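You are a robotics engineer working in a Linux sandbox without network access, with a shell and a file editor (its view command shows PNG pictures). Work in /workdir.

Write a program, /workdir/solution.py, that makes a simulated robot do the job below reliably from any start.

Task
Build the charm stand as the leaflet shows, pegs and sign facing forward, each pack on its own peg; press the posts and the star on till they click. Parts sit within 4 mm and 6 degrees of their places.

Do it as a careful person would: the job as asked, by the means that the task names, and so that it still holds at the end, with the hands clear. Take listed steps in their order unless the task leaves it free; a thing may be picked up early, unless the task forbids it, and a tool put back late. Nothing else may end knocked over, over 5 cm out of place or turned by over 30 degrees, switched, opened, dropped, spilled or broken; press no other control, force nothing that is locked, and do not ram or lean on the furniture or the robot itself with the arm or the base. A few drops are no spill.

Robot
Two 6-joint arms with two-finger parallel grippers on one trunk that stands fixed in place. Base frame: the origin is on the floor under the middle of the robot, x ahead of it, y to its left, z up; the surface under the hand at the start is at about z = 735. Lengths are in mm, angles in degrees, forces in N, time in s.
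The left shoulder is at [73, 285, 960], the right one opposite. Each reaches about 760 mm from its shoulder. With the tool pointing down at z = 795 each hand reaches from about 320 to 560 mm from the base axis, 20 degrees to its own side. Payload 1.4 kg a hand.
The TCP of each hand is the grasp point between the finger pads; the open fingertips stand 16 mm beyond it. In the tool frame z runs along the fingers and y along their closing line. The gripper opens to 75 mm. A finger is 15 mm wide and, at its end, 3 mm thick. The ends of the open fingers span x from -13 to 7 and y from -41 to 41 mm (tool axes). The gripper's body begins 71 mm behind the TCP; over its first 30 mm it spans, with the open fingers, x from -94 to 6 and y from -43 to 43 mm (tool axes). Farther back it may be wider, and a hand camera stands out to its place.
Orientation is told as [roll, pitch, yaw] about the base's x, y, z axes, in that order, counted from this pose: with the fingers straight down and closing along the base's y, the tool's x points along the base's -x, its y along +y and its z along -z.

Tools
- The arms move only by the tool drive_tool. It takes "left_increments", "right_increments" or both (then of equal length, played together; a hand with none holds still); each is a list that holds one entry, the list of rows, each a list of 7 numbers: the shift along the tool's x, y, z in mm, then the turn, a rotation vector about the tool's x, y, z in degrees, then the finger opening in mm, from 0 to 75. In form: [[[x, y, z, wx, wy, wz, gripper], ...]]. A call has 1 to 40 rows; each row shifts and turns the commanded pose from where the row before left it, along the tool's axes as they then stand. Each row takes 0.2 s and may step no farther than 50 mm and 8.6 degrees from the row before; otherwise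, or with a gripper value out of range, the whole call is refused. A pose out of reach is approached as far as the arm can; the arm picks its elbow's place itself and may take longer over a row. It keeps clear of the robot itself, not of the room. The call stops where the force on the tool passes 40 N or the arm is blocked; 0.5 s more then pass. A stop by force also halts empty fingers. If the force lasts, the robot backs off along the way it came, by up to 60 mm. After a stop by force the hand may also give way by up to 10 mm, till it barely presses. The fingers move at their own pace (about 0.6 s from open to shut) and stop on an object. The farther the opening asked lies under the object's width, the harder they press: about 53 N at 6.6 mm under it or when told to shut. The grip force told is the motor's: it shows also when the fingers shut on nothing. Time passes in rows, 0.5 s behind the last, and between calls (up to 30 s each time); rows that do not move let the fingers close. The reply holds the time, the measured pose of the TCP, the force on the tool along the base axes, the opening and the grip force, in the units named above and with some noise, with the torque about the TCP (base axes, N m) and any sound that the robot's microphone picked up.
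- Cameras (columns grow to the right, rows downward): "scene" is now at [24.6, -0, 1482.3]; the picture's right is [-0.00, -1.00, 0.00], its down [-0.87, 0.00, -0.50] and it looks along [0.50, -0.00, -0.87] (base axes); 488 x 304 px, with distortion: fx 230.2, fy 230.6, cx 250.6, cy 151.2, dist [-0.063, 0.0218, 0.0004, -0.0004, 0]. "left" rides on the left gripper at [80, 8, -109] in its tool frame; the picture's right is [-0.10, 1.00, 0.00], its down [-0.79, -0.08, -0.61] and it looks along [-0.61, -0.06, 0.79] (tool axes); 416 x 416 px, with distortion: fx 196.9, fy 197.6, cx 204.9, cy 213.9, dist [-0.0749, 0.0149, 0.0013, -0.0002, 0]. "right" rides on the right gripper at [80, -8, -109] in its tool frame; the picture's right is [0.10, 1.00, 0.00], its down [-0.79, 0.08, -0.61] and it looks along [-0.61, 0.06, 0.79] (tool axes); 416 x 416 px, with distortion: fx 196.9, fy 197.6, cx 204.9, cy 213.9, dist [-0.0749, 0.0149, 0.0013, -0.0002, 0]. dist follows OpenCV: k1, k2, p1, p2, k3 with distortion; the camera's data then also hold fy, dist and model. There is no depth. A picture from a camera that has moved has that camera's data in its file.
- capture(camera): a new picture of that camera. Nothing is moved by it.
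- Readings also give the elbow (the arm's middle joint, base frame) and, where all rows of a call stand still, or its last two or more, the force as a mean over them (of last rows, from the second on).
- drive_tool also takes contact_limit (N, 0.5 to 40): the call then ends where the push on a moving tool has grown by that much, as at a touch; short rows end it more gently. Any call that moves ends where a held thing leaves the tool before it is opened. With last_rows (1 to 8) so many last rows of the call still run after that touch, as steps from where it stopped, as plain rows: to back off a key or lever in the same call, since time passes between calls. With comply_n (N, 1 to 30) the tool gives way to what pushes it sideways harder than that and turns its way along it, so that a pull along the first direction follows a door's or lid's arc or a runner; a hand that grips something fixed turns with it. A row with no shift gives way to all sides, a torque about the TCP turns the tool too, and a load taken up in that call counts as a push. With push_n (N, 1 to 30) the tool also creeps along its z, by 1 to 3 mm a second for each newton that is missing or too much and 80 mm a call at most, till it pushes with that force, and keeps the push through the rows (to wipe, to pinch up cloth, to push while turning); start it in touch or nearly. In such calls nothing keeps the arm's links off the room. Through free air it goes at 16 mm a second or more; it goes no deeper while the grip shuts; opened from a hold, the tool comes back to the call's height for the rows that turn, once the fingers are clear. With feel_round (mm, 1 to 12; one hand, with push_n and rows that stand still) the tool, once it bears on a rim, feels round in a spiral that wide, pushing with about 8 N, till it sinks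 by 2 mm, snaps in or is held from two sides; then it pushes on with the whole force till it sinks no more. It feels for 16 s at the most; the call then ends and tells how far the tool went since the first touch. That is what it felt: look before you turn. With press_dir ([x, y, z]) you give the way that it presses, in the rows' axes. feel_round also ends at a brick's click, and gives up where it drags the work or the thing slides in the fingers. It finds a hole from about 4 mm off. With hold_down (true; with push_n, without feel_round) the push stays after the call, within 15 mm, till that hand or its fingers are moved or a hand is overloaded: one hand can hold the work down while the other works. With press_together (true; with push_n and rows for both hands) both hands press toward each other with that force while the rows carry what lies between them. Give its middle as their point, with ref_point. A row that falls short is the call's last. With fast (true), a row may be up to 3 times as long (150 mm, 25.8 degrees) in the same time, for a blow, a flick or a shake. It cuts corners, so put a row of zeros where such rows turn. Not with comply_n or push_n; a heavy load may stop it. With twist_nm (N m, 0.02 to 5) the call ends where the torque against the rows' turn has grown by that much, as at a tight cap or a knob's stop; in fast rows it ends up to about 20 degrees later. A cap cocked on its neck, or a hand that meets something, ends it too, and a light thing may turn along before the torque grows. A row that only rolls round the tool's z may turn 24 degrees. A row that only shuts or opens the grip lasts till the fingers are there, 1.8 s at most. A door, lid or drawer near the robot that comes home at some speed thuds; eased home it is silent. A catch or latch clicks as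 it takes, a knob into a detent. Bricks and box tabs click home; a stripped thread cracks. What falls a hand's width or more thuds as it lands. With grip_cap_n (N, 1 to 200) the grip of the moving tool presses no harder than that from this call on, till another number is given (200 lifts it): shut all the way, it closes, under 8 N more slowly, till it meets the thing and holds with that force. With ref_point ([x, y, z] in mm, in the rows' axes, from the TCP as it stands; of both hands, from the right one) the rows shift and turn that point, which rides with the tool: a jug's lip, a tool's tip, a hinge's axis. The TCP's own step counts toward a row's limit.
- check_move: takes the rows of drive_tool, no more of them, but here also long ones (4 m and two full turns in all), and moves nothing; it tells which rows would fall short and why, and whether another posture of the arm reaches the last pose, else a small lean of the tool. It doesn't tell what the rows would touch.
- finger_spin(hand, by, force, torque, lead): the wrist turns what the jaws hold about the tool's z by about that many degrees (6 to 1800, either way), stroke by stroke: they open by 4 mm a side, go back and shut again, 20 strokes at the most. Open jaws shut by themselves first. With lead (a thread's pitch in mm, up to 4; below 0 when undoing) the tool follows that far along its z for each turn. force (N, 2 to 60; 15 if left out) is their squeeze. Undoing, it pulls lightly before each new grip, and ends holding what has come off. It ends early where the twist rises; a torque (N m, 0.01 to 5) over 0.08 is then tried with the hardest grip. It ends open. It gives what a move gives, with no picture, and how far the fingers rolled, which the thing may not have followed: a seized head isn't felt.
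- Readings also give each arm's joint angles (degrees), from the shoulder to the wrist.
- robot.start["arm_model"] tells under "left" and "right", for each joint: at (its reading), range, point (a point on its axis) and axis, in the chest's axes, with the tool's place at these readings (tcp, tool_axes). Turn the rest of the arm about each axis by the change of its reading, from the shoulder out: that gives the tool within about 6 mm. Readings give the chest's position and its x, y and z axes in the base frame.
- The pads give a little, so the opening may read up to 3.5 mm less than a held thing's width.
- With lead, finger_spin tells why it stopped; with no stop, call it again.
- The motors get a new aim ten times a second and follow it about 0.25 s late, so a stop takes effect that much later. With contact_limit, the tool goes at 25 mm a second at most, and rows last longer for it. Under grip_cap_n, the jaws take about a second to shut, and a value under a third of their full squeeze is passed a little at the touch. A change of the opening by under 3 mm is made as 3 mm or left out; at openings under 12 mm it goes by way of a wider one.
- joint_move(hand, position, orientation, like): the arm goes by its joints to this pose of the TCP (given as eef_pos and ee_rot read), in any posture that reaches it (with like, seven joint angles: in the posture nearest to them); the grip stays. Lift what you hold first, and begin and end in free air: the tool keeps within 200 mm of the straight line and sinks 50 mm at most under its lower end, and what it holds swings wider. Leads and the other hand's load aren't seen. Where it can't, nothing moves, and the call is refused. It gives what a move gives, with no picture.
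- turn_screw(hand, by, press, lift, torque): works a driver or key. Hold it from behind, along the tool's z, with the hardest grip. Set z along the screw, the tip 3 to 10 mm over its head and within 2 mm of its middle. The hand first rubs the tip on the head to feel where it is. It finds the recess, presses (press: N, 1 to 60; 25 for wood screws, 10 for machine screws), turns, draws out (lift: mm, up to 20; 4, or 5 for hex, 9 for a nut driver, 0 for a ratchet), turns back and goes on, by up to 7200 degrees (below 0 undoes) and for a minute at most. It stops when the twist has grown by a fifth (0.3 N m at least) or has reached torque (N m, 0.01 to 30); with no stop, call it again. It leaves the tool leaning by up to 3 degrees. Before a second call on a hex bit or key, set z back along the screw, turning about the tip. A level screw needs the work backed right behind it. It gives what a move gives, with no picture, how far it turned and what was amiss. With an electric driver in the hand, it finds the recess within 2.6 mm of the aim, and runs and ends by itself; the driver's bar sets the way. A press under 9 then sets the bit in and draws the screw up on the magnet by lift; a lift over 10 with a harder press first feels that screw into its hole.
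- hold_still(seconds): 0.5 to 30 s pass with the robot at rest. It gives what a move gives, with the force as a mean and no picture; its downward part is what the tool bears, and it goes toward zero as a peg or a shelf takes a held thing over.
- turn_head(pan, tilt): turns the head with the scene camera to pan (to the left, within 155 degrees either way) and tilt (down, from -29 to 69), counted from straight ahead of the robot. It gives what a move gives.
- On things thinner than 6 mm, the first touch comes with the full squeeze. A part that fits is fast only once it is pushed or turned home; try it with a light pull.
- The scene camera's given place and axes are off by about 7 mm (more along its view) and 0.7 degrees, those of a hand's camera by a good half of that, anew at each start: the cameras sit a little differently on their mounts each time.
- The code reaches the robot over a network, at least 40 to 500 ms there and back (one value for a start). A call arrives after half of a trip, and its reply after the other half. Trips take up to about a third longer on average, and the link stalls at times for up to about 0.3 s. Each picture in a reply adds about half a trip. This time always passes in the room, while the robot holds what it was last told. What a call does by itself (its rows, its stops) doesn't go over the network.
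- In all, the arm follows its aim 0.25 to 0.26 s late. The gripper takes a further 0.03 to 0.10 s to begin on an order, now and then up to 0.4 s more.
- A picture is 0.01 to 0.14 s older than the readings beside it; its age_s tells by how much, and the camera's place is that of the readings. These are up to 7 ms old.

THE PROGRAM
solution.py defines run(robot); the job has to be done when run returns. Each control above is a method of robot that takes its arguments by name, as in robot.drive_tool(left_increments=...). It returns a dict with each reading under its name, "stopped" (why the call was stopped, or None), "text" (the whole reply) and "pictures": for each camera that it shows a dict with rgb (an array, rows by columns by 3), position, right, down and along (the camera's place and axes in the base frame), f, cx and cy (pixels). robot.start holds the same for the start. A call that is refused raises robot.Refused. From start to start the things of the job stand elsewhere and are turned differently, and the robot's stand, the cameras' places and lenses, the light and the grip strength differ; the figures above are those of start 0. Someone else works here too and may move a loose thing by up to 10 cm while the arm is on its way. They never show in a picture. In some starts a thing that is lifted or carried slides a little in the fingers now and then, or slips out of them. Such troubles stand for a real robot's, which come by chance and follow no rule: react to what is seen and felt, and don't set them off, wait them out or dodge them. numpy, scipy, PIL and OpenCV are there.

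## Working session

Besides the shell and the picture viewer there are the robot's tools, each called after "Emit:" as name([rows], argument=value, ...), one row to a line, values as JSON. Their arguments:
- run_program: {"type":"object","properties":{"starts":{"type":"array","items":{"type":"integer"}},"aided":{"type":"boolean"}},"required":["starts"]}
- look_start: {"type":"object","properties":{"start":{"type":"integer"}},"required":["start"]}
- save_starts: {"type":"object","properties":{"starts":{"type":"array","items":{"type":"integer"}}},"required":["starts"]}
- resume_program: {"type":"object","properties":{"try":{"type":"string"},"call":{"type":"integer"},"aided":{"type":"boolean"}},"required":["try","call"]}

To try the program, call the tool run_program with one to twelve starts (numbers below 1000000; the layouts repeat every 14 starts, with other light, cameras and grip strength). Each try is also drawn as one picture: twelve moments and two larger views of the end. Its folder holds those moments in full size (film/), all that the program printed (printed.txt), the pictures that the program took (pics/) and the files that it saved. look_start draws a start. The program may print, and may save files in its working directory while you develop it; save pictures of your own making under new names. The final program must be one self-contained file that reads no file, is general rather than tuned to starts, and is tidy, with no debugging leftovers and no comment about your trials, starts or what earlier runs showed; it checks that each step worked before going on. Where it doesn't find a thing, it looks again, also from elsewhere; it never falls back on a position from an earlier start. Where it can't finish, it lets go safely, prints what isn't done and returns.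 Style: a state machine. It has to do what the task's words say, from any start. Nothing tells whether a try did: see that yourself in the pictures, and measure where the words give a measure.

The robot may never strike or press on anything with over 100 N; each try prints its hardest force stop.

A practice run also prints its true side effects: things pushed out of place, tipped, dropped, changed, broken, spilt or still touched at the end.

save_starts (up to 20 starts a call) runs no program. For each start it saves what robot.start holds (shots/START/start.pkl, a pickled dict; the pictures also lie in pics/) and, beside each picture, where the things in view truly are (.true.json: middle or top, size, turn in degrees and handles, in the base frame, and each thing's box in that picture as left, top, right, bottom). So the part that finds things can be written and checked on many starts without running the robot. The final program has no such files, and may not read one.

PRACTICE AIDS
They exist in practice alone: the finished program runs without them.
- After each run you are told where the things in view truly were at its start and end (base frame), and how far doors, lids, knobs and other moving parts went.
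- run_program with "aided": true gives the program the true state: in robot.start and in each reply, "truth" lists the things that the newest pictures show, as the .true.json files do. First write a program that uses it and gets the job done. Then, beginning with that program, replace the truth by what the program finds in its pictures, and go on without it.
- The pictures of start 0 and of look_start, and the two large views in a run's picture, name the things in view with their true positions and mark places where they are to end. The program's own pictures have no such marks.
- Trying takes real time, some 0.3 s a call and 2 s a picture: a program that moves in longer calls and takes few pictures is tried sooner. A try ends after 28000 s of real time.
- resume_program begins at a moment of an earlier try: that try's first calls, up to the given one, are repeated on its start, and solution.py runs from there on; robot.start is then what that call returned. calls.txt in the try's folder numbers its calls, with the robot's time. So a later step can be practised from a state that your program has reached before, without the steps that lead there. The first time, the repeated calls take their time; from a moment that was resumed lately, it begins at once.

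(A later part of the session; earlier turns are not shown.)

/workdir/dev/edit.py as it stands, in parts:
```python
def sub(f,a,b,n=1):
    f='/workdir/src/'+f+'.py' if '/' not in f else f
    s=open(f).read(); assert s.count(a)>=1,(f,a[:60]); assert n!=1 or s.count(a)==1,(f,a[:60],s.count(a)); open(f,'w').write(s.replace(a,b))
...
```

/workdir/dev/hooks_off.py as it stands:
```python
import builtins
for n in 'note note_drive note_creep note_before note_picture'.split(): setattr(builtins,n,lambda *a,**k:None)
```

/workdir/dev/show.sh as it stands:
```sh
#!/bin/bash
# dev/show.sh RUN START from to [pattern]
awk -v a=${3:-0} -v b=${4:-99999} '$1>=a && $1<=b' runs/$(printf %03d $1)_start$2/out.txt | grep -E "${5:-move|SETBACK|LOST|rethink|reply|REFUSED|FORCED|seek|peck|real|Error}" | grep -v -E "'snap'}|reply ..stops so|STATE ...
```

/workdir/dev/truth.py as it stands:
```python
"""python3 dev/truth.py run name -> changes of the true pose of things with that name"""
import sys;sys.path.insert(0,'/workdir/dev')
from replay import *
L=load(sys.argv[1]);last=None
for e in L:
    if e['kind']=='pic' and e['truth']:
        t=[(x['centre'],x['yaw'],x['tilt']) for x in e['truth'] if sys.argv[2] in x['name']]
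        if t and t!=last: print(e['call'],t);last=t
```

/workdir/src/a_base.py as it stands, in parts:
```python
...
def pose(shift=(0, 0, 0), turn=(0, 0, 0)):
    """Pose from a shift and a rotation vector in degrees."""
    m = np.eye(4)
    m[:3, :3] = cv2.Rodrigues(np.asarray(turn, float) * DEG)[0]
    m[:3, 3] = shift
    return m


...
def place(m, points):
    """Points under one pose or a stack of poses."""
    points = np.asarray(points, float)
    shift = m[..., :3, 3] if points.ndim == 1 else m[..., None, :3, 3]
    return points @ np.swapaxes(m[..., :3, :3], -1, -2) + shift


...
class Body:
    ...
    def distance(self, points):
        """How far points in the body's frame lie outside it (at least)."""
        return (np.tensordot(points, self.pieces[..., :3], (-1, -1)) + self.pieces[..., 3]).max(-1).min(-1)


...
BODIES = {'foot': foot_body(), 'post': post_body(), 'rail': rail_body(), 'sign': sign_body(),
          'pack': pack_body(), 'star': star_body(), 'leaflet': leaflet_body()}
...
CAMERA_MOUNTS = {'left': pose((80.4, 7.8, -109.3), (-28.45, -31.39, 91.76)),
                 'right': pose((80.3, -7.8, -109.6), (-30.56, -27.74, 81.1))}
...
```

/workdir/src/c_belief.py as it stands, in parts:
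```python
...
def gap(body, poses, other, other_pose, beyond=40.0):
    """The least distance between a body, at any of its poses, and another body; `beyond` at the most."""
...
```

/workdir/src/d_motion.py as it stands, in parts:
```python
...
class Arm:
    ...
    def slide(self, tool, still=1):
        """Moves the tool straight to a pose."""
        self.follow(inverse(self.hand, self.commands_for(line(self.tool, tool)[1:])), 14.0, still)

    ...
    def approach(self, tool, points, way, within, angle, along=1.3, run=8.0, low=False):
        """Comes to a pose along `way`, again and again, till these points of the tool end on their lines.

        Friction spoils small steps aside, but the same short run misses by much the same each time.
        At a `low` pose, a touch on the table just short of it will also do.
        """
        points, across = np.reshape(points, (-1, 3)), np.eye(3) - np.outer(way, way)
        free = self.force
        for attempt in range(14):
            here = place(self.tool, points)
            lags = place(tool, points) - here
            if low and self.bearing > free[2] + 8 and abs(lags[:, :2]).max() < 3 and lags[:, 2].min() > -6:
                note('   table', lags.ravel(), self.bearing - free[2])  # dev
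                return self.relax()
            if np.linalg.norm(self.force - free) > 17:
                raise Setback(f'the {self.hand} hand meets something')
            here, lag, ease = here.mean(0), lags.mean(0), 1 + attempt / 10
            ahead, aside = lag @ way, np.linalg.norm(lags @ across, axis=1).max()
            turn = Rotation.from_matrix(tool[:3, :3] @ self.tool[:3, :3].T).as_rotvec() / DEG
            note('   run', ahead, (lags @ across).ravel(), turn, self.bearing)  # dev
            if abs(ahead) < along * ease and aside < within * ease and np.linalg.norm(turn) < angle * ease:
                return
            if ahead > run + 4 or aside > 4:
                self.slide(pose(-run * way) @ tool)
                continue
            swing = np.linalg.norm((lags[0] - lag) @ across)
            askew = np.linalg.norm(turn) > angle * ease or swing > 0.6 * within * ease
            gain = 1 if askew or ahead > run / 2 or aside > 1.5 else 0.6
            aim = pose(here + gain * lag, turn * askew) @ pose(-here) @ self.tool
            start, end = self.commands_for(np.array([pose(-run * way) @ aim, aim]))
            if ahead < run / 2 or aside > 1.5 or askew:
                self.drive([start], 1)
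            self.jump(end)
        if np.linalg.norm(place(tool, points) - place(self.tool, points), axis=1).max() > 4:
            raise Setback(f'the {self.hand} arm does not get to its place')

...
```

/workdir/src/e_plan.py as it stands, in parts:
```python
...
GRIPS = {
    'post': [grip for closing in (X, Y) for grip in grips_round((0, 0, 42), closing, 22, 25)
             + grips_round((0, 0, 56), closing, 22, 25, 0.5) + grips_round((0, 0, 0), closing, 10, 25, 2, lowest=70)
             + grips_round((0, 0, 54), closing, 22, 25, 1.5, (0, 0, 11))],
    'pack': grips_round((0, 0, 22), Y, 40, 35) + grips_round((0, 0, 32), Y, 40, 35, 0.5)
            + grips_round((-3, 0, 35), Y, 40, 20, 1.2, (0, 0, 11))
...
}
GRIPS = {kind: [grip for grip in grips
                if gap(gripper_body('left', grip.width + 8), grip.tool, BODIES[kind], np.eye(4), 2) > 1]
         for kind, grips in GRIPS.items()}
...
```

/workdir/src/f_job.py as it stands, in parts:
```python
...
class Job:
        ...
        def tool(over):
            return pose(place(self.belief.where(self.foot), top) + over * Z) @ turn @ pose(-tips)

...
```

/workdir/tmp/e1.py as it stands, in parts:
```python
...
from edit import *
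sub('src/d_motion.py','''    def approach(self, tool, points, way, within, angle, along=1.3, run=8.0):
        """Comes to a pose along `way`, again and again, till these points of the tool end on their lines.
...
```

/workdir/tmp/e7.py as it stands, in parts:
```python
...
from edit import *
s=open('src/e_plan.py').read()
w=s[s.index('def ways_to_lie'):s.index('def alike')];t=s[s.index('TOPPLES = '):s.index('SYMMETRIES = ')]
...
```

View /workdir/tmp/a.png

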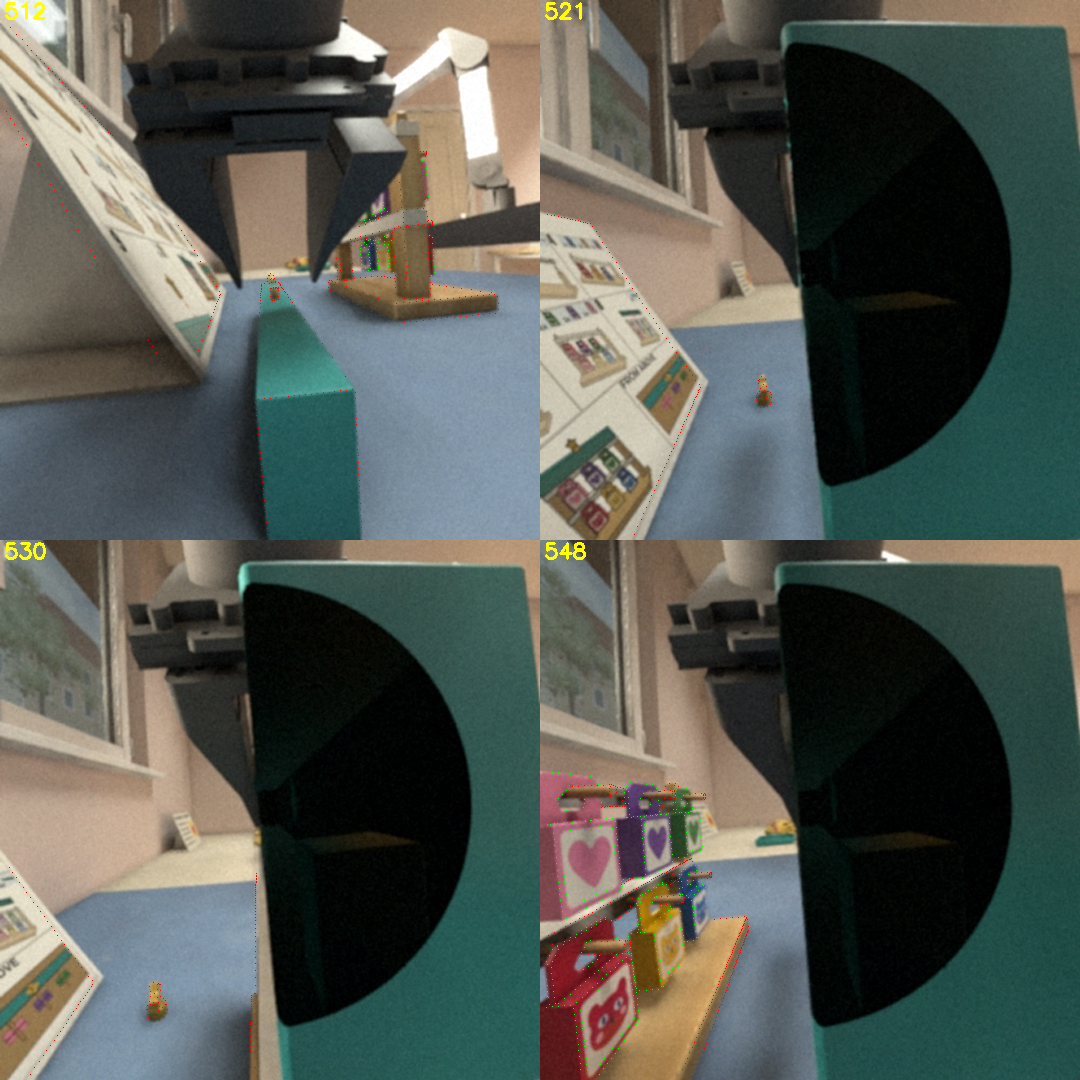

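```bash
cd /workdir; cat > tmp/v2.py <<'E'
import sys;sys.path[:0]=['/workdir/src','/workdir/dev']
import hooks_off
from f_job import *
np.set_printoptions(precision=0,suppress=True,linewidth=200)
for kind in ('sign','rail'):
    for g in GRIPS[kind]:
        c=place(g.tool,CAMERA_MOUNTS['left'][:3,3]); d=BODIES[kind].distance(c)
        if d<30: print(kind,g.width,g.tool[:3,3],'z',g.tool[:3,2]*100,'cam',c,'d %.1f'%d,'c%.1f'%g.cost)
E
python3 tmp/v2.py; for r in 035 036 037; do grep -h "move sign\|move rail" runs/${r}_start*/out.txt | sed -E 's/.* move (sign|rail) [^<]*<(left|right) w([0-9.]+) at\[[^]]*\] pitch(-?[0-9]+).*/\1 w\3 p\4/' ; done | sort | uniq -c
```

```text
sign 20 [ 0. -5. 19.] z [ 0. 61. 79.] cam [   8. -136.  -19.] d 18.9 c2.0
sign 20 [ 0. -6. 20.] z [ 0. 71. 71.] cam [   8. -140.   -1.] d 14.8 c2.0
sign 20 [ 0. -6. 20.] z [ 0. 79. 61.] cam [   8. -141.   18.] d 16.5 c2.0
sign 20 [ 0.  5. 23.] z [  0. -61. -79.] cam [  8. 136.  61.] d 24.9 c0.2
sign 20 [ 0.  6. 22.] z [  0. -71. -71.] cam [  8. 140.  43.] d 14.8 c0.5
sign 20 [ 0.  6. 22.] z [  0. -79. -61.] cam [  8. 141.  24.] d 16.5 c0.8
sign 20 [ 0.  5. 19.] z [  0. -61.  79.] cam [ -8. 136. -19.] d 18.9 c2.0
sign 20 [ 0.  6. 20.] z [  0. -71.  71.] cam [ -8. 140.  -1.] d 14.8 c2.0
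sign 20 [ 0.  6. 20.] z [  0. -79.  61.] cam [ -8. 141.  18.] d 16.5 c2.0
sign 20 [ 0. -5. 23.] z [  0.  61. -79.] cam [  -8. -136.   61.] d 24.9 c0.2
sign 20 [ 0. -6. 22.] z [  0.  71. -71.] cam [  -8. -140.   43.] d 14.8 c0.5
sign 20 [ 0. -6. 22.] z [  0.  79. -61.] cam [  -8. -141.   24.] d 16.5 c0.8
sign 20 [  0. -25.  23.] z [  0. -61. -79.] cam [  8. 106.  61.] d 24.9 c1.8
sign 20 [  0. -25.  19.] z [  0. -61.  79.] cam [ -8. 106. -19.] d 18.9 c3.5
sign 20 [ 0. 25. 19.] z [ 0. 61. 79.] cam [   8. -106.  -19.] d 18.9 c3.5
sign 20 [ 0. 25. 23.] z [  0.  61. -79.] cam [  -8. -106.   61.] d 24.9 c1.8
sign 5.4 [-0. -7. 53.] z [  0.  79. -61.] cam [  -8. -143.   55.] d 19.3 c3.1
sign 5.4 [-0. -9. 51.] z [  0.  87. -50.] cam [  -8. -143.   36.] d 18.5 c3.2
sign 5.4 [ -0. -10.  50.] z [  0.  92. -38.] cam [  -8. -141.   17.] d 16.5 c3.4
sign 5.4 [ -0. -11.  48.] z [  0.  97. -26.] cam [  -8. -137.   -1.] d 12.1 c3.7
sign 5.4 [ 0.  7. 53.] z [ -0. -79. -61.] cam [  8. 143.  55.] d 19.3 c3.1
sign 5.4 [ 0.  9. 51.] z [ -0. -87. -50.] cam [  8. 143.  36.] d 18.5 c3.2
sign 5.4 [ 0. 10. 50.] z [ -0. -92. -38.] cam [  8. 141.  17.] d 16.5 c3.4
sign 5.4 [ 0. 11. 48.] z [ -0. -97. -26.] cam [  8. 137.  -1.] d 12.1 c3.7
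sign 36 [ -8. -17.  18.] z [ 71. -71.   0.] cam [-28. 117.  26.] d 18.2 c2.5
sign 36 [  8. -17.  18.] z [-71. -71.   0.] cam [ 28. 117.  10.] d 18.2 c3.0
sign 36 [ 8. 17. 18.] z [-71.  71.   0.] cam [  28. -117.   26.] d 18.2 c3.0
sign 36 [-8. 17. 18.] z [71. 71.  0.] cam [ -28. -117.   10.] d 18.2 c2.5
rail 22 [  0. -26.  19.] z [  0. -71. -71.] cam [  8. 108.  39.] d 25.3 c0.5
rail 22 [ 0. 26. 19.] z [  0.  71. -71.] cam [  -8. -108.   39.] d 25.3 c0.5
rail 14.0 [ 1. 28.  7.] z [-79.  61.   0.] cam [  39. -102.   15.] d 28.1 c5.0
rail 14.0 [-12.  30.   7.] z [92. 38.  0.] cam [-83. -86.  -1.] d 29.6 c3.8
rail 14.0 [-12.  29.   7.] z [87. 50.  0.] cam [-66. -95.  -1.] d 27.4 c4.0
rail 14.0 [-11.  27.   7.] z [71. 71.  0.] cam [ -31. -107.   -1.] d 20.1 c4.5
      2 rail w22 p-14
      1 rail w22 p-15
      1 rail w22 p-8
      1 rail w22 p15
      6 rail w22 p22
     19 rail w22 p29
     32 rail w22 p30
     14 rail w22 p37
      3 rail w22 p44
      1 rail w22 p45
      1 rail w4.6 p-37
      1 rail w4.6 p-45
      5 sign w20 p29
      1 sign w20 p30
      4 sign w20 p37
      3 sign w20 p44
      1 sign w20 p45
      1 sign w20 p52
      2 sign w5.4 p37
      1 sign w5.4 p44
      3 sign w5.4 p45
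     15 sign w5.4 p52
```

```bash
cd /workdir; cat > tmp/e2.py <<'E'
import sys; sys.path.insert(0,'dev')
from edit import *
sub('src/e_plan.py','''GRIPS = {kind: [grip for grip in grips
                if gap(''','''BEFORE_LENS = place(CAMERA_MOUNTS['left'], 25 * Z)  # a held part that reaches here blinds the camera
GRIPS = {kind: [grip for grip in grips if BODIES[kind].distance(place(grip.tool, BEFORE_LENS)) > 2
                and gap(''')
E
python3 tmp/e2.py; python3 tmp/v2.py | cut -c1-80 | head -14; W=150 dev/show.sh 37 143 24 60 "." ; echo; W=150 dev/show.sh 37 145 262 292 "."
```

```text
sign 20 [ 0. -5. 19.] z [ 0. 61. 79.] cam [   8. -136.  -19.] d 18.9 c2.0
sign 20 [ 0.  5. 23.] z [  0. -61. -79.] cam [  8. 136.  61.] d 24.9 c0.2
sign 20 [ 0.  6. 22.] z [  0. -71. -71.] cam [  8. 140.  43.] d 14.8 c0.5
sign 20 [ 0.  5. 19.] z [  0. -61.  79.] cam [ -8. 136. -19.] d 18.9 c2.0
sign 20 [ 0. -5. 23.] z [  0.  61. -79.] cam [  -8. -136.   61.] d 24.9 c0.2
sign 20 [ 0. -6. 22.] z [  0.  71. -71.] cam [  -8. -140.   43.] d 14.8 c0.5
sign 20 [  0. -25.  23.] z [  0. -61. -79.] cam [  8. 106.  61.] d 24.9 c1.8
sign 20 [  0. -25.  19.] z [  0. -61.  79.] cam [ -8. 106. -19.] d 18.9 c3.5
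sign 20 [ 0. 25. 19.] z [ 0. 61. 79.] cam [   8. -106.  -19.] d 18.9 c3.5
sign 20 [ 0. 25. 23.] z [  0.  61. -79.] cam [  -8. -106.   61.] d 24.9 c1.8
sign 5.4 [-0. -7. 53.] z [  0.  79. -61.] cam [  -8. -143.   55.] d 19.3 c3.1
sign 5.4 [-0. -9. 51.] z [  0.  87. -50.] cam [  -8. -143.   36.] d 18.5 c3.2
sign 5.4 [ 0.  7. 53.] z [ -0. -79. -61.] cam [  8. 143.  55.] d 19.3 c3.1
sign 5.4 [ 0.  9. 51.] z [ -0. -87. -50.] cam [  8. 143.  36.] d 18.5 c3.2
24 jump rail [-0.6 -4.6 -0.8] [-0.1 0.1 0.4] 0.70 0.77
24 pic scene *foot:91/98/100
24 STATE plan
24 move star None <L w8 at[599 4 766] p44 y-67 c0.5> <L w8 at[596 -41 766] p45 y-50 c0.5>
24 STATE reach
28 pic L *foot:89/97/38 blue:71/1/43! *star:82/99/100
30 pic L *foot:89/95/18 *star:78/99/100
30 STATE grasp
30 run 54.42 [-1 -0.6 0.1] [-0.6 0.2 -0.2] 0.30
31 run 6.54 [3 0.8 0.3] [0.2 -0.1 0.5] 0.80
33 run 0.77 [-4.7 1.3 -2 ] [0.6 0.9 0.5] 1.00
34 run 2.79 [2.4 -2.5 2.1] [0 -0.6 0.3] -1.10
35 run 8.07 [2.3 0.2 0.5] [0.1 -0.7 -0.1] -2.20
37 run 5.62 [-3.3 3 -2.7] [0.4 0.2 -0.1] 1.10
38 run 3.10 [2.5 -2 1.8] [-0.2 -0.9 -0.4] -0.90
40 run 4.79 [-2.8 2.5 -2.2] [0 -0.2 -0.2] 0.90
41 run 3.12 [5.4 -4.3 4 ] [-0.7 -1.7 -0.4] -1.80
42 run 7.77 [0.7 -0.3 0.4] [-0.1 -0 -0.2] -1.90
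43 run 4.89 [-2.9 3.1 -2.6] [0.2 0.8 0.1] 0.80
44 run 3.20 [0.6 -2.8 1.8] [-0.1 0 -0.2] -2.20
46 run 4.60 [-3.5 3 -2.7] [0.3 0.9 0.1] 0.90
47 run 4.18 [0.5 -1.6 1.1] [-0.2 -0.2 -0.2] -0.90
49 SETBACK the L arm does not get to its place
49 STATE recover
50 STATE choose
51 pic scene *foot:91/98/100
51 STATE plan
51 move star None <R w32.4 at[597 -2 762] p37 y21 c0.8> <R w32.4 at[596 -48 762] p37 y40 c0.8>
51 STATE reach
55 pic R *foot:100/100/4 *star:84/99/100
57 pic R *foot:100/100/4 *star:88/99/100
57 STATE grasp
57 run 55.73 [-0.5 1.2 0 ] [0.2 -0.3 -0.6] 1.50
58 run 6.50 [1.4 -1.1 0.5] [-0.1 -0.1 -0.1] 1.30
60 run 0.23 [0.2 0.2 0.1] [-0.2 -0 0.1] 1.50

262 press 16 [507 59.2 827.4] 14.60
263 relax [509.8 55.9 874.6] 3.80
264 relax [510.4 55.3 875.3] 4.00
264 STATE let_go
266 STATE check
267 pic R *foot:84/95/19
267 STATE choose
268 pic scene *foot:79/99/92
268 STATE plan
268 move post post1@-112 <R w22 at[732 -275 778] p52 y-8 c0.9> <R w22 at[511 -168 875] p52 y90 c2.2>
268 STATE reach
270 pic R *post:91/100/100
272 pic R *post:93/100/100
272 STATE grasp
272 run 51.98 [0.5 -0.4 0.4] [0.2 -0.2 -0.6] 1.10
273 run 8.61 [-3.3 -0 -2.7] [0.1 0.7 0.1] 0.30
274 run 6.89 [0.9 -0 0.7] [0 0.1 0.2] 0.00
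275 run 0.66 [-1.6 1.3 -1.5] [-0.1 0.4 0.5] 1.70
277 run 0.09 [3.3 0.9 2.5] [-0.1 -0.5 0.5] 0.40
278 run 2.43 [4.2 -1.4 3.5] [0 -0.8 0.2] -2.10
279 run 8.24 [1.2 0.1 0.9] [-0.1 -0.2 0.2] -1.60
281 run 5.73 [-8.2 0.8 -6.6] [-0.2 1.5 0.3] 0.90
282 run 2.05 [5.3 -0.2 4.2] [-0.1 -0.7 0.1] -1.10
283 run 8.73 [-0.2 0 -0.2] [-0.2 -0.1 0 ] -0.60
284 run 5.26 [-5.1 0.5 -4.1] [-0.3 0.7 0.1] 0.60
285 run 2.38 [8.7 -0.9 7 ] [0.1 -1.6 -0.3] -0.50
286 run 8.82 [0.1 -0.3 0.1] [0.1 -0.2 -0.2] -1.60
287 run 4.87 [-8.1 0.7 -6.6] [-0.1 1.4 -0 ] 0.30
288 SETBACK the R arm does not get to its place
288 STATE recover
289 STATE choose
290 pic scene *foot:80/99/98
290 STATE plan
290 move post post1@-112 <R w22 at[732 -275 778] p52 y-8 c2.4> <R w22 at[511 -168 876] p52 y90 c2.2>
290 STATE reach
291 pic R *post:93/100/100
```

```bash
cd /workdir; W=130 dev/show.sh 37 144 690 750 "." | grep -v STATE | head -60 ; echo; W=130 dev/show.sh 37 149 535 600 "move|line_up|SETB|pic|rethink|peck|jump"
```

```text
690 run -0.61 [0.2 -0.4 0 -0.6 -0.4 0 ] [0.1 0 -0.2] -0.20
691 pic L *foot:87/50/21 *sign:98/93/71
691 line_up [-0.3 -0 -1.2 -0.1 -0 -0.9] [-0.1 0.1 0.1]
691 sink 5.97 [463.1 -0.9] -3.00
692 sink 2.59 [463.1 -1.4] -2.10
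693 sink 0.47 [463 -1.3] -3.20
693 peck 0 -3.53 -0.20 [-0.4 -0.4 10.1 -0.1 -0.4 10.8]
694 pic L *foot:80/50/17 *sign:98/93/71
694 started [-0.4 0.3 10 -0.5 0.3 10.3]
694 sink 9.14 [462.9 -0.9] -4.70
695 sink 4.90 [463.4 -1.4] -4.70
696 sink 0.82 [463.3 -0.6] -4.60
697 sink 0.14 [463.6 -0.9] -4.20
697 slid [0.3 0.3 0.9 0.1 0.3 1.3] 0.30
700 pic L *foot:83/50/9 *sign:96/91/48
700 sits sign 0.63 [0.1 0.4 0.3] [-0.1 -0.1 -0.2]
700 sits sign 0.63 [0.1 0.4 0.3] [-0.1 -0.1 -0.2]
701 pic scene *foot:81/99/23 blue:80/27/46!
701 move star star1@0 <R w8 at[598 -47 767] p29 y49 c0.2> <R w8 at[463 -5 982] p29 y90 c1.9>
705 pic R *foot:84/100/44 *star:85/92/100
707 pic R *foot:90/100/15 *star:82/96/100
707 run 56.65 [-2.6 -2.1 -1.3] [0.5 0.1 -0.6] 0.90
708 run 6.90 [3.9 4.2 2.3] [0.2 -0.2 -0.2] 0.70
709 run 8.04 [-3.8 -2.4 -1.7] [-0.7 0.9 0.2] 0.60
710 run 8.08 [-0.7 -1.3 -0.6] [-0.3 0 0.2] 0.90
712 run -0.37 [3.3 1.1 1.2] [-0 -0.7 0.1] 1.00
714 run -0.03 [-2.2 -1.1 -0.9] [-0.2 -0.2 0.2] 0.50
716 run 0.07 [3.3 1.4 1.3] [0.1 -0.9 0.2] 0.10
718 run 0.68 [-2.1 -1 -0.9] [-0.2 -0.3 0.2] 1.10
720 run -0.59 [2.5 1 1 ] [0.1 -1 0.2] 0.80
722 run -0.36 [-3.3 -1.7 -1.4] [-0.3 -0.1 0.2] 0.20
723 run 2.85 [5.5 2.3 2.1] [0.4 -1.5 0.2] -1.40
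724 run 8.92 [1.5 0.5 0.5] [-0 -0.5 0.3] -1.10
726 run 5.21 [-4.9 -3.3 -2.3] [-0.5 0.6 0.2] 0.80
727 run 3.20 [3.6 2.8 1.8] [0.2 -0.6 0.2] -0.90
728 SETBACK the R arm does not get to its place
730 pic scene *foot:78/99/80
730 move star star1@0 <R w8 at[598 -47 767] p29 y49 c1.5> <R w8 at[464 -5 981] p29 y89 c2.0>
731 pic R *foot:90/100/13 *star:83/99/100
733 pic R *foot:86/100/18 *star:83/95/100
733 run 51.33 [3.9 2.8 1.9] [0.8 -0.7 -0.4] 0.10
734 run 12.30 [-3.4 -0.5 -1 ] [-0.3 0.6 -0 ] 1.30
735 run 8.02 [-3.5 -1.1 -1.3] [-0.5 0.7 0.1] 1.10
737 run 0.63 [2.2 -0 0.6] [-0.4 0.1 0.1] 1.00
739 run -0.47 [-2.5 -1.5 -1.1] [-0.7 0.7 0.2] 0.80
741 run 1.01 [4 1.4 1.5] [-0.3 -0.2 0.2] 0.40
742 run 6.13 [-3.7 -3.7 -2.1] [-0.7 1 0.1] 0.60
743 run 3.91 [2.9 2.6 1.6] [-0 -0.5 0.3] 0.10
744 run 9.22 [-1.1 -0.9 -0.6] [-0.1 -0 0.2] -1.20
746 run 3.74 [1.4 -0.1 0.3] [0 -0.4 0.1] 1.00
748 run 1.85 [0.3 -0.1 0.1] [-0 -0.3 0.1] 0.20
749 closed 7.60

540 pic R *foot:88/100/47 *star:73/93/66
542 pic R *foot:92/14/32! *star:74/47/66
553 pic R *foot:92/0/30! *star:68/67/66
554 pic L *star:85/99/71
554 line_up [-0.6 1.8 -0.4] [-0.3 0.9 -0 ]
559 pic R *foot:92/0/29! *star:68/70/66
560 jump star [0 1.2 -1.3] [2.7 -0.1 0 ] 0.73 0.80
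560 pic L *star:79/99/72
560 line_up [-0.4 1.7 -1.6] [2.4 1 -0.1]
567 jump star [-0.1 -1.4 1.1] [-4.7 -0.1 0.5] 0.65 0.69
567 pic R *foot:91/0/30! *star:68/75/66
568 pic L *star:83/99/67
568 line_up [0.2 -1.7 1.2] [-4.5 0.2 0.3]
573 pic R *foot:90/0/23! *star:67/70/66
574 pic L *star:81/99/67
574 line_up [0.6 -1.1 -0.3] [-1.1 -0.7 0.3]
585 pic R *foot:91/0/21! *star:66/69/66
586 pic L *star:85/99/67
586 line_up [-1.1 1.3 -0.7] [0.3 0.1 0.1]
586 SETBACK the star does not line up
588 pic scene *foot:84/100/31
589 pic R *foot:90/0/28! *star:76/45/66
589 rethink star star1@0 <R w8 at[468 -1 982] p40 y89 c4.0>
592 pic R *foot:91/0/24! *star:74/60/66
599 pic R *foot:91/0/25! *star:67/70/66
600 pic L *star:81/99/66
600 line_up [0.6 0.3 0.1] [-0.7 -0 0.8]
```

```bash
cd /workdir; W=150 dev/show.sh 37 145 476 500 "." | grep -v STATE | head -40 ; echo; W=150 dev/show.sh 37 150 150 178 "." | grep -v STATE; python3 dev/truth.py 37:145 sign | tail -8;  python3 dev/truth.py 37:150 rail | head -12
```

```text
479 pic L *sign:97/81/100
481 pic L *sign:98/89/100
481 run 54.02 [-0.4 3.1 -0.5] [-0.1 -0.5 0.9] 1.30
482 run 4.89 [2.2 -2.4 1.8] [-0.1 -0.3 -0.2] 0.40
484 run 1.51 [-2.2 0.1 -1.8] [0 0.4 -0.6] 0.80
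486 run -0.21 [1.5 0.4 1.2] [-0 -0 -0.5] 0.60
488 run 0.15 [-1.2 -0.5 -1 ] [0 0.4 -0.6] 0.90
489 closed 0.00
489 LOST sign
489 SETBACK the fingers missed the sign
492 pic scene *foot:77/99/83
494 pic scene *foot:77/99/84
496 pic L foot:95/50/21
496 inspect sign ([637.5 207.3 757.2] [-0 0 1]) 1.00 (0.98 0.78 1.00)
498 pic L foot:96/99/65 blue:53/0/34!
498 inspect sign ([637.4 207.8 756.8] [-0 0 1]) 2.00 (0.98 0.79 1.00) (0.95 0.77 1.00)
498 move sign sign1@0 <L w5.4 at[635 213 789] p45 y-62 c3.3> <L w5.4 at[507 -46 967] p45 y-59 c5.3>
500 pic L *foot:86/100/80 *sign:96/78/100 blue:59/0/33!

150 pic scene *foot:89/100/94
150 move rail rail0@0 <R w22 at[341 154 755] p30 y90 c0.0> <R w22 at[447 -135 839] p30 y89 c0.3>
152 pic R *foot:91/99/18 *rail:88/100/100
154 pic R *rail:90/100/98
154 run 54.45 [2.3 0.9 0.4] [0.2 -0.4 -0.4] 1.80
155 run 8.44 [-0.7 -0.4 -0.2] [-0.1 0.1 -0.4] 0.70
156 run 0.66 [0.5 1.5 0.6] [0.2 -0.1 -0.3] 0.80
158 run -1.23 [-1.6 -2 -0.8] [-0.3 0.2 -0.4] 1.50
160 run 0.83 [1.6 1.5 0.6] [0 -0 -0.3] 1.80
162 run -0.44 [-1.7 -1.8 -0.7] [-0.3 0.2 -0.3] 1.00
164 run 0.59 [1.3 1.1 0.4] [-0 0 -0.3] 0.40
165 closed 0.00
165 LOST rail
165 SETBACK the fingers missed the rail
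168 pic scene 
170 pic scene *foot:88/100/100
172 pic L foot:95/100/49
172 inspect rail ([229.8 221.1 742 ] [0 0 1]) 1.00 (0.82 1.00 1.00)
174 pic L foot:95/100/26
174 inspect rail ([229.6 221 741.5] [0 0 1]) 2.00 (0.82 1.00 1.00) (0.81 1.00 1.00)
174 move rail rail0@0 <R w22 at[258 241 755] p30 y73 c0.0> <R w22 at[447 -69 839] p30 y90 c0.3>
177 pic R *rail:81/100/76
534 [([506.0, -51.0, 951.0], -90.0, 1)]
535 [([506.0, -52.0, 951.0], -90.0, 1)]
544 [([505.0, -50.0, 952.0], -90.0, 0)]
545 [([505.0, -51.0, 952.0], -90.0, 0)]
548 [([505.0, -51.0, 944.0], -90.0, 0)]
549 [([505.0, -51.0, 945.0], -90.0, 0)]
555 [([505.0, -51.0, 935.0], -90.0, 0)]
616 [([505.0, -50.0, 935.0], -90.0, 0)]
6 [([327.0, 189.0, 742.0], -90.0, 0), ([483.0, 201.0, 742.0], -87.0, 0)]
58 [([327.0, 189.0, 742.0], -90.0, 0)]
60 [([327.0, 189.0, 742.0], -90.0, 0), ([483.0, 201.0, 742.0], -87.0, 0)]
168 [([238.0, 218.0, 742.0], -108.0, 0), ([483.0, 201.0, 742.0], -87.0, 0)]
200 [([409.0, -5.0, 890.0], -95.0, 4), ([483.0, 201.0, 742.0], -87.0, 0)]
202 [([431.0, -103.0, 871.0], -90.0, 1), ([483.0, 201.0, 742.0], -87.0, 0)]
206 [([435.0, -100.0, 857.0], -90.0, 0), ([483.0, 201.0, 742.0], -87.0, 0)]
211 [([434.0, -100.0, 856.0], -90.0, 0), ([483.0, 201.0, 742.0], -87.0, 0)]
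215 [([434.0, -100.0, 849.0], -90.0, 1), ([483.0, 201.0, 742.0], -87.0, 0)]
224 [([434.0, -100.0, 826.0], -90.0, 0), ([483.0, 201.0, 742.0], -87.0, 0)]
287 [([434.0, -100.0, 825.0], -90.0, 4), ([483.0, 201.0, 742.0], -87.0, 0)]
355 [([434.0, -100.0, 826.0], -90.0, 1), ([483.0, 201.0, 742.0], -87.0, 0)]
```

```bash
cd /workdir; python3 dev/truth.py 37:145 sign | head -6; W=150 dev/show.sh 37 145 470 478 "move"; W=150 dev/show.sh 37 145 498 520 "." | grep -v STATE | head -20; grep -h "closed" runs/03[5-7]_start*/out.txt | awk '$4<6.5{print $4}' | sort -n | tr '\n' ' '; python3 dev/replay.py 37:145 "[481,502]" 3 2 "(100,130,330,330)"
```

```text
6 [([644.0, 207.0, 757.0], -93.0, 0)]
492 [([633.0, 207.0, 757.0], -93.0, 0)]
509 [([569.0, 31.0, 934.0], -92.0, 3)]
511 [([504.0, -49.0, 966.0], -90.0, 1)]
519 [([505.0, -52.0, 952.0], -90.0, 0)]
534 [([506.0, -51.0, 951.0], -90.0, 1)]
475 move sign sign1@0 <L w5.4 at[640 208 788] p52 y-2 c3.1> <L w5.4 at[502 -51 966] p52 y0 c5.5>
498 pic L foot:96/99/65 blue:53/0/34!
498 inspect sign ([637.4 207.8 756.8] [-0 0 1]) 2.00 (0.98 0.79 1.00) (0.95 0.77 1.00)
498 move sign sign1@0 <L w5.4 at[635 213 789] p45 y-62 c3.3> <L w5.4 at[507 -46 967] p45 y-59 c5.3>
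500 pic L *foot:86/100/80 *sign:96/78/100 blue:59/0/33!
502 pic L *foot:84/98/92 *sign:93/87/77
502 run 53.76 [2.7 0.6 0.5] [-0.7 -0.7 -0.6] 0.80
503 run 8.85 [-1.6 -1.1 0.2] [-0.2 0.3 0.4] -0.10
505 run 0.88 [0 0.9 -0.5] [0.1 0.5 0.6] 0.70
506 closed 4.80
509 pic L *foot:82/100/50 *sign:97/83/48
511 pic L *foot:83/100/18 *sign:97/85/49
511 run 14.56 [0.9 -2.9 0 2.1 -2.9 0 ] [-0.7 -0.8 0.3] 0.70
512 run 2.77 [0.6 -0.2 0 1.2 -0.2 0 ] [-0.1 -0.5 0.2] -0.10
514 run -0.24 [1.9 -0.2 0 2.5 -0.2 0 ] [-0.1 -0.2 0.1] -0.10
516 run 2.65 [-0.4 0.5 0 -0.2 0.5 0 ] [0 0.1 0 ] -0.70
518 run 0.78 [0.1 0.3 0 0 0.3 0 ] [0 -0 -0] 0.30
519 pic L *foot:83/100/19 *sign:97/83/49
519 line_up [0.1 -0.3 0.3 -0.1 -0.3 -0.1] [0.1 0.1 -0 ]
519 sink 7.11 [508.9 -50.8] -3.00
520 sink 3.33 [509.3 -51.1] -0.70
0.00 0.00 0.00 2.20 4.40 4.50 4.50 4.60 4.60 4.60 4.60 4.60 4.70 4.70 4.70 4.70 4.70 4.80 4.80 4.80 4.80 4.80 4.80 4.80 4.80 4.90 
```

View /workdir/tmp/a.png

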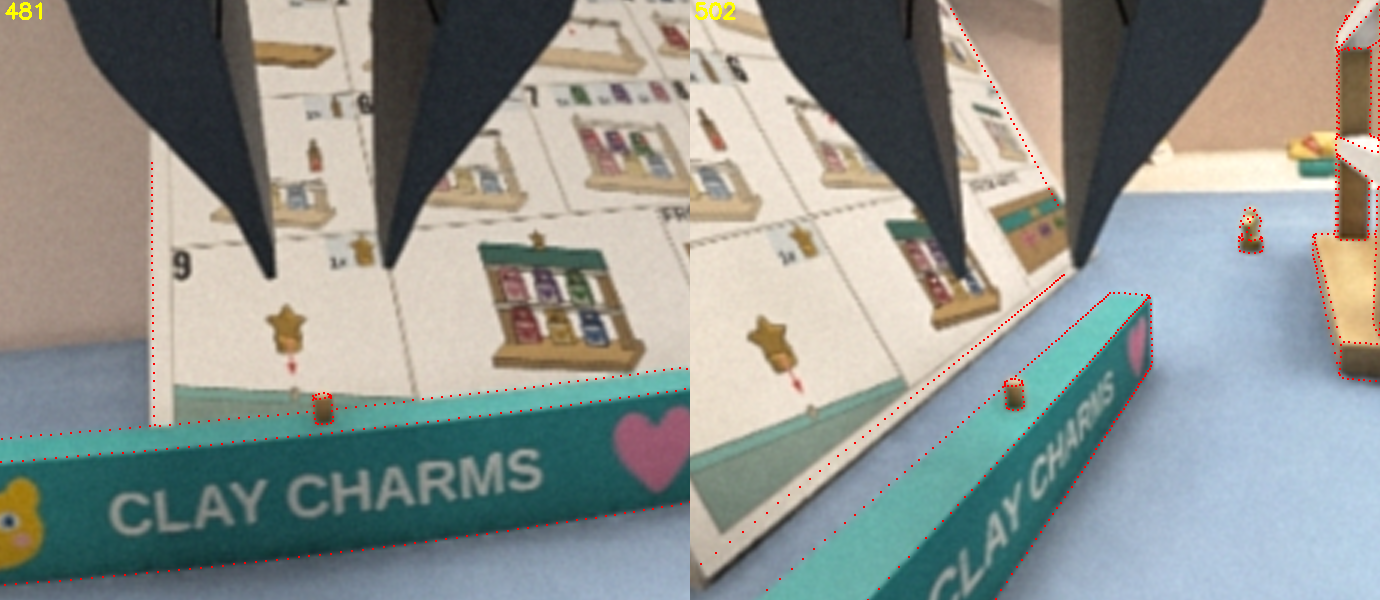

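```bash
cd /workdir; cat > tmp/e3.py <<'E'
import sys; sys.path.insert(0,'dev')
from edit import *
sub('src/d_motion.py','''        free = self.force
        for attempt in range(14):''','''        free, misses = self.force, []
        for attempt in range(14):''')
sub('src/d_motion.py','''            if ahead > run + 4 or aside > 4:
                self.slide(pose(-run * way) @ tool)
                continue
''','''            if ahead > run + 4 or aside > (10 if misses else 4):
                self.slide(pose(-run * way) @ tool)
                misses = []
                continue
            misses.append(lag @ across)
            overshot = len(misses) > 2 and misses[-1] @ misses[-2] < 0
''')
sub('src/d_motion.py','''            gain = 1 if askew or ahead > run / 2 or aside > 1.5 else 0.6
''','''            gain = 1 if (askew or ahead > run / 2 or aside > 1.5) and not overshot else 0.6
''')
E
python3 tmp/e3.py; sed -n '/def approach/,/def sink/p' src/d_motion.py
cat > tmp/v3.py <<'E'
import sys,glob,re,numpy as np,collections
for r in sys.argv[1:]:
    n=[];calls=[]
    for f in glob.glob(f'runs/{r}_start*/out.txt'):
        k=0
        for l in open(f):
            if '   run ' in l: k+=1
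            elif k and 'reply' not in l and 'SLOW' not in l: n.append(k);k=0
    n=np.array(n);print(r,len(n),'mean %.2f'%n.mean(),np.bincount(n))
E
python3 tmp/v3.py 035 036 037
```

```text
    def approach(self, tool, points, way, within, angle, along=1.3, run=8.0, low=False):
        """Comes to a pose along `way`, again and again, till these points of the tool end on their lines.

        Friction spoils small steps aside, but the same short run misses by much the same each time.
        At a `low` pose, a touch on the table just short of it will also do.
        """
        points, across = np.reshape(points, (-1, 3)), np.eye(3) - np.outer(way, way)
        free, misses = self.force, []
        for attempt in range(14):
            here = place(self.tool, points)
            lags = place(tool, points) - here
            if low and self.bearing > free[2] + 8 and abs(lags[:, :2]).max() < 3 and lags[:, 2].min() > -6:
                note('   table', lags.ravel(), self.bearing - free[2])  # dev
                return self.relax()
            if np.linalg.norm(self.force - free) > 17:
                raise Setback(f'the {self.hand} hand meets something')
            here, lag, ease = here.mean(0), lags.mean(0), 1 + attempt / 10
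            ahead, aside = lag @ way, np.linalg.norm(lags @ across, axis=1).max()
            turn = Rotation.from_matrix(tool[:3, :3] @ self.tool[:3, :3].T).as_rotvec() / DEG
            note('   run', ahead, (lags @ across).ravel(), turn, self.bearing)  # dev
            if abs(ahead) < along * ease and aside < within * ease and np.linalg.norm(turn) < angle * ease:
                return
            if ahead > run + 4 or aside > (10 if misses else 4):
                self.slide(pose(-run * way) @ tool)
                misses = []
                continue
            misses.append(lag @ across)
            overshot = len(misses) > 2 and misses[-1] @ misses[-2] < 0
            swing = np.linalg.norm((lags[0] - lag) @ across)
            askew = np.linalg.norm(turn) > angle * ease or swing > 0.6 * within * ease
            gain = 1 if (askew or ahead > run / 2 or aside > 1.5) and not overshot else 0.6
            aim = pose(here + gain * lag, turn * askew) @ pose(-here) @ self.tool
            start, end = self.commands_for(np.array([pose(-run * way) @ aim, aim]))
            if ahead < run / 2 or aside > 1.5 or askew:
                self.drive([start], 1)
            self.jump(end)
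        if np.linalg.norm(place(tool, points) - place(self.tool, points), axis=1).max() > 4:
            raise Setback(f'the {self.hand} arm does not get to its place')

    def sink(self, point, height, load, stride):
035 399 mean 4.34 [  0   0  19 157 101  49  26  19  12   3   2   3   0   2   6]
036 621 mean 4.10 [  0   0  23 293 158  61  34  15  10  11   2   5   1   2   6]
037 609 mean 4.16 [  0   0  39 250 153  62  42  33   9   8   3   4   1   2   3]
```

```bash
cd /workdir; grep -c "STATE mend" runs/03[3-7]_start*/out.txt | grep -v ":0"; grep -n "pop" runs/03[5-7]_start*/out.txt | cut -c1-140; for s in mend tug abandon rethink search review set_down; do echo $s $(cat runs/03[5-7]_start*/out.txt | grep -c "STATE $s"); done; cat runs/03[5-7]_start*/out.txt | grep " peck " | awk '{print $4}' | sort -n | uniq -c | tr '\n' ' '
```

```text
runs/033_start89/out.txt:4
runs/033_start97/out.txt:1
runs/037_start140/out.txt:1
runs/035_start104/out.txt:410:344 641    reply {'heard': 'pop'}
runs/037_start140/out.txt:463:388 665    reply {'heard': 'pop'}
mend 1
tug 0
abandon 2
rethink 11
search 25
review 31
set_down 66
    256 0      48 1       6 2       1 3       1 4       1 5       1 6       1 7       1 8       1 9 
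```

```bash
cd /workdir; W=140 dev/show.sh 37 140 340 440 "move|peck|reply|STATE|press|line_up|slid|started|sink|sits|jump" | head -90
```

```text
343 line_up [0.2 0.1 -0.1] [-0.1 0.2 0.3]
343 sink 6.92 [449.8 17.7] -3.00
344 sink 3.04 [450.2 17.8] 0.80
344 peck 0 -0.96 3.80 [0.6 0.2 13 ]
354 line_up [0.1 1 0.6] [-0.2 0.5 0.7]
360 jump post [-0.3 0.3 -1.9] [0.3 1 0.3] 0.76 0.80
360 line_up [-0.8 0.1 -2.3] [0.2 1.5 0.9]
360 sink 4.73 [448.8 17.5] -3.20
361 sink 2.99 [448 18.1] 1.90
361 peck 1 -1.01 5.10 [-1.6 0.7 13 ]
370 line_up [1.4 -0.2 1.9] [-0.5 0.6 0.4]
376 line_up [-0.1 0.3 0.3] [-0.3 0.7 0.5]
376 sink 7.34 [449.4 17.5] -3.40
377 sink 3.37 [450.3 17.2] -2.50
378 sink 1.64 [449.8 18.1] -2.80
379 sink -0.53 [450 17.9] -3.00
379 peck 2 -4.53 0.40 [0.5 0.2 9.5]
379 STATE press_on
379 sink 7.47 [450 17.9] -4.60
380 sink 4.18 [449.7 18.2] -4.50
381 sink 1.03 [450.1 17.9] -3.10
382 sink -0.21 [450 18.5] -1.40
382 sink 4.79 [450 18.5] -0.40
383 sink 4.57 [449.7 18.9] 0.60
384 press 8 [450 17.3 833.1] 7.70
385 press 12 [449.2 15.7 831.9] 13.60
386 press 16 [449.4 13.2 829.8] 15.60
388 reply {'heard': 'pop'}
388 STATE let_go
390 STATE check
391 sits post 1.23 [0.3 0.3 1.1] [-0.1 0.2 -0 ]
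391 sits post 1.23 [0.3 0.3 1.1] [-0.1 0.2 -0 ]
391 STATE choose
392 STATE mend
399 sink 11.30 [451.2 -207.2] -4.00
400 sink 9.54 [451.5 -207 ] -4.60
401 sink 8.13 [451.5 -207.3] -5.70
402 sink 6.37 [451.3 -206.8] -5.30
403 sink 5.11 [451.6 -207 ] -4.10
404 sink 4.74 [451.6 -207.4] -0.50
405 sink 4.41 [451.5 -207.3] 3.30
406 press 8 [451.1 -206.6 847.3] 5.10
407 press 12 [450.7 -206.3 846.7] 12.90
408 press 16 [450.7 -206.1 846 ] 17.70
409 press 20 [449.5 -206.2 845.3] 20.80
410 press 24 [448.3 -206.7 843.9] 23.80
411 press 28 [447.6 -207.3 841 ] 25.00
412 press 32 [447.2 -207.4 839 ] 32.60
422 sink 12.00 [449.2 17 ] -4.00
423 sink 10.88 [449.7 16.3] -4.20
424 sink 8.38 [449.2 16.8] -4.70
425 sink 7.88 [450.4 16.5] -3.60
426 sink 7.54 [451.3 14.7] 0.00
427 sink 7.25 [452.1 14 ] 0.00
428 sink 7.10 [452.6 13.5] -1.60
429 sink 7.06 [454 12.3] 1.50
430 press 8 [451.5 15.3 929.2] 5.10
431 press 12 [448.8 17.8 927.9] 12.60
432 press 16 [448 19.2 925.8] 13.80
436 STATE choose
437 STATE plan
437 move post post1@-112 <R w22 at[611 -237 778] p44 y69 c1.7> <R w22 at[452 -212 876] p45 y90 c1.5>
437 STATE reach
440 jump post [1.4 -0.5 -0 ] [0 0 -2] 0.85 0.87
```

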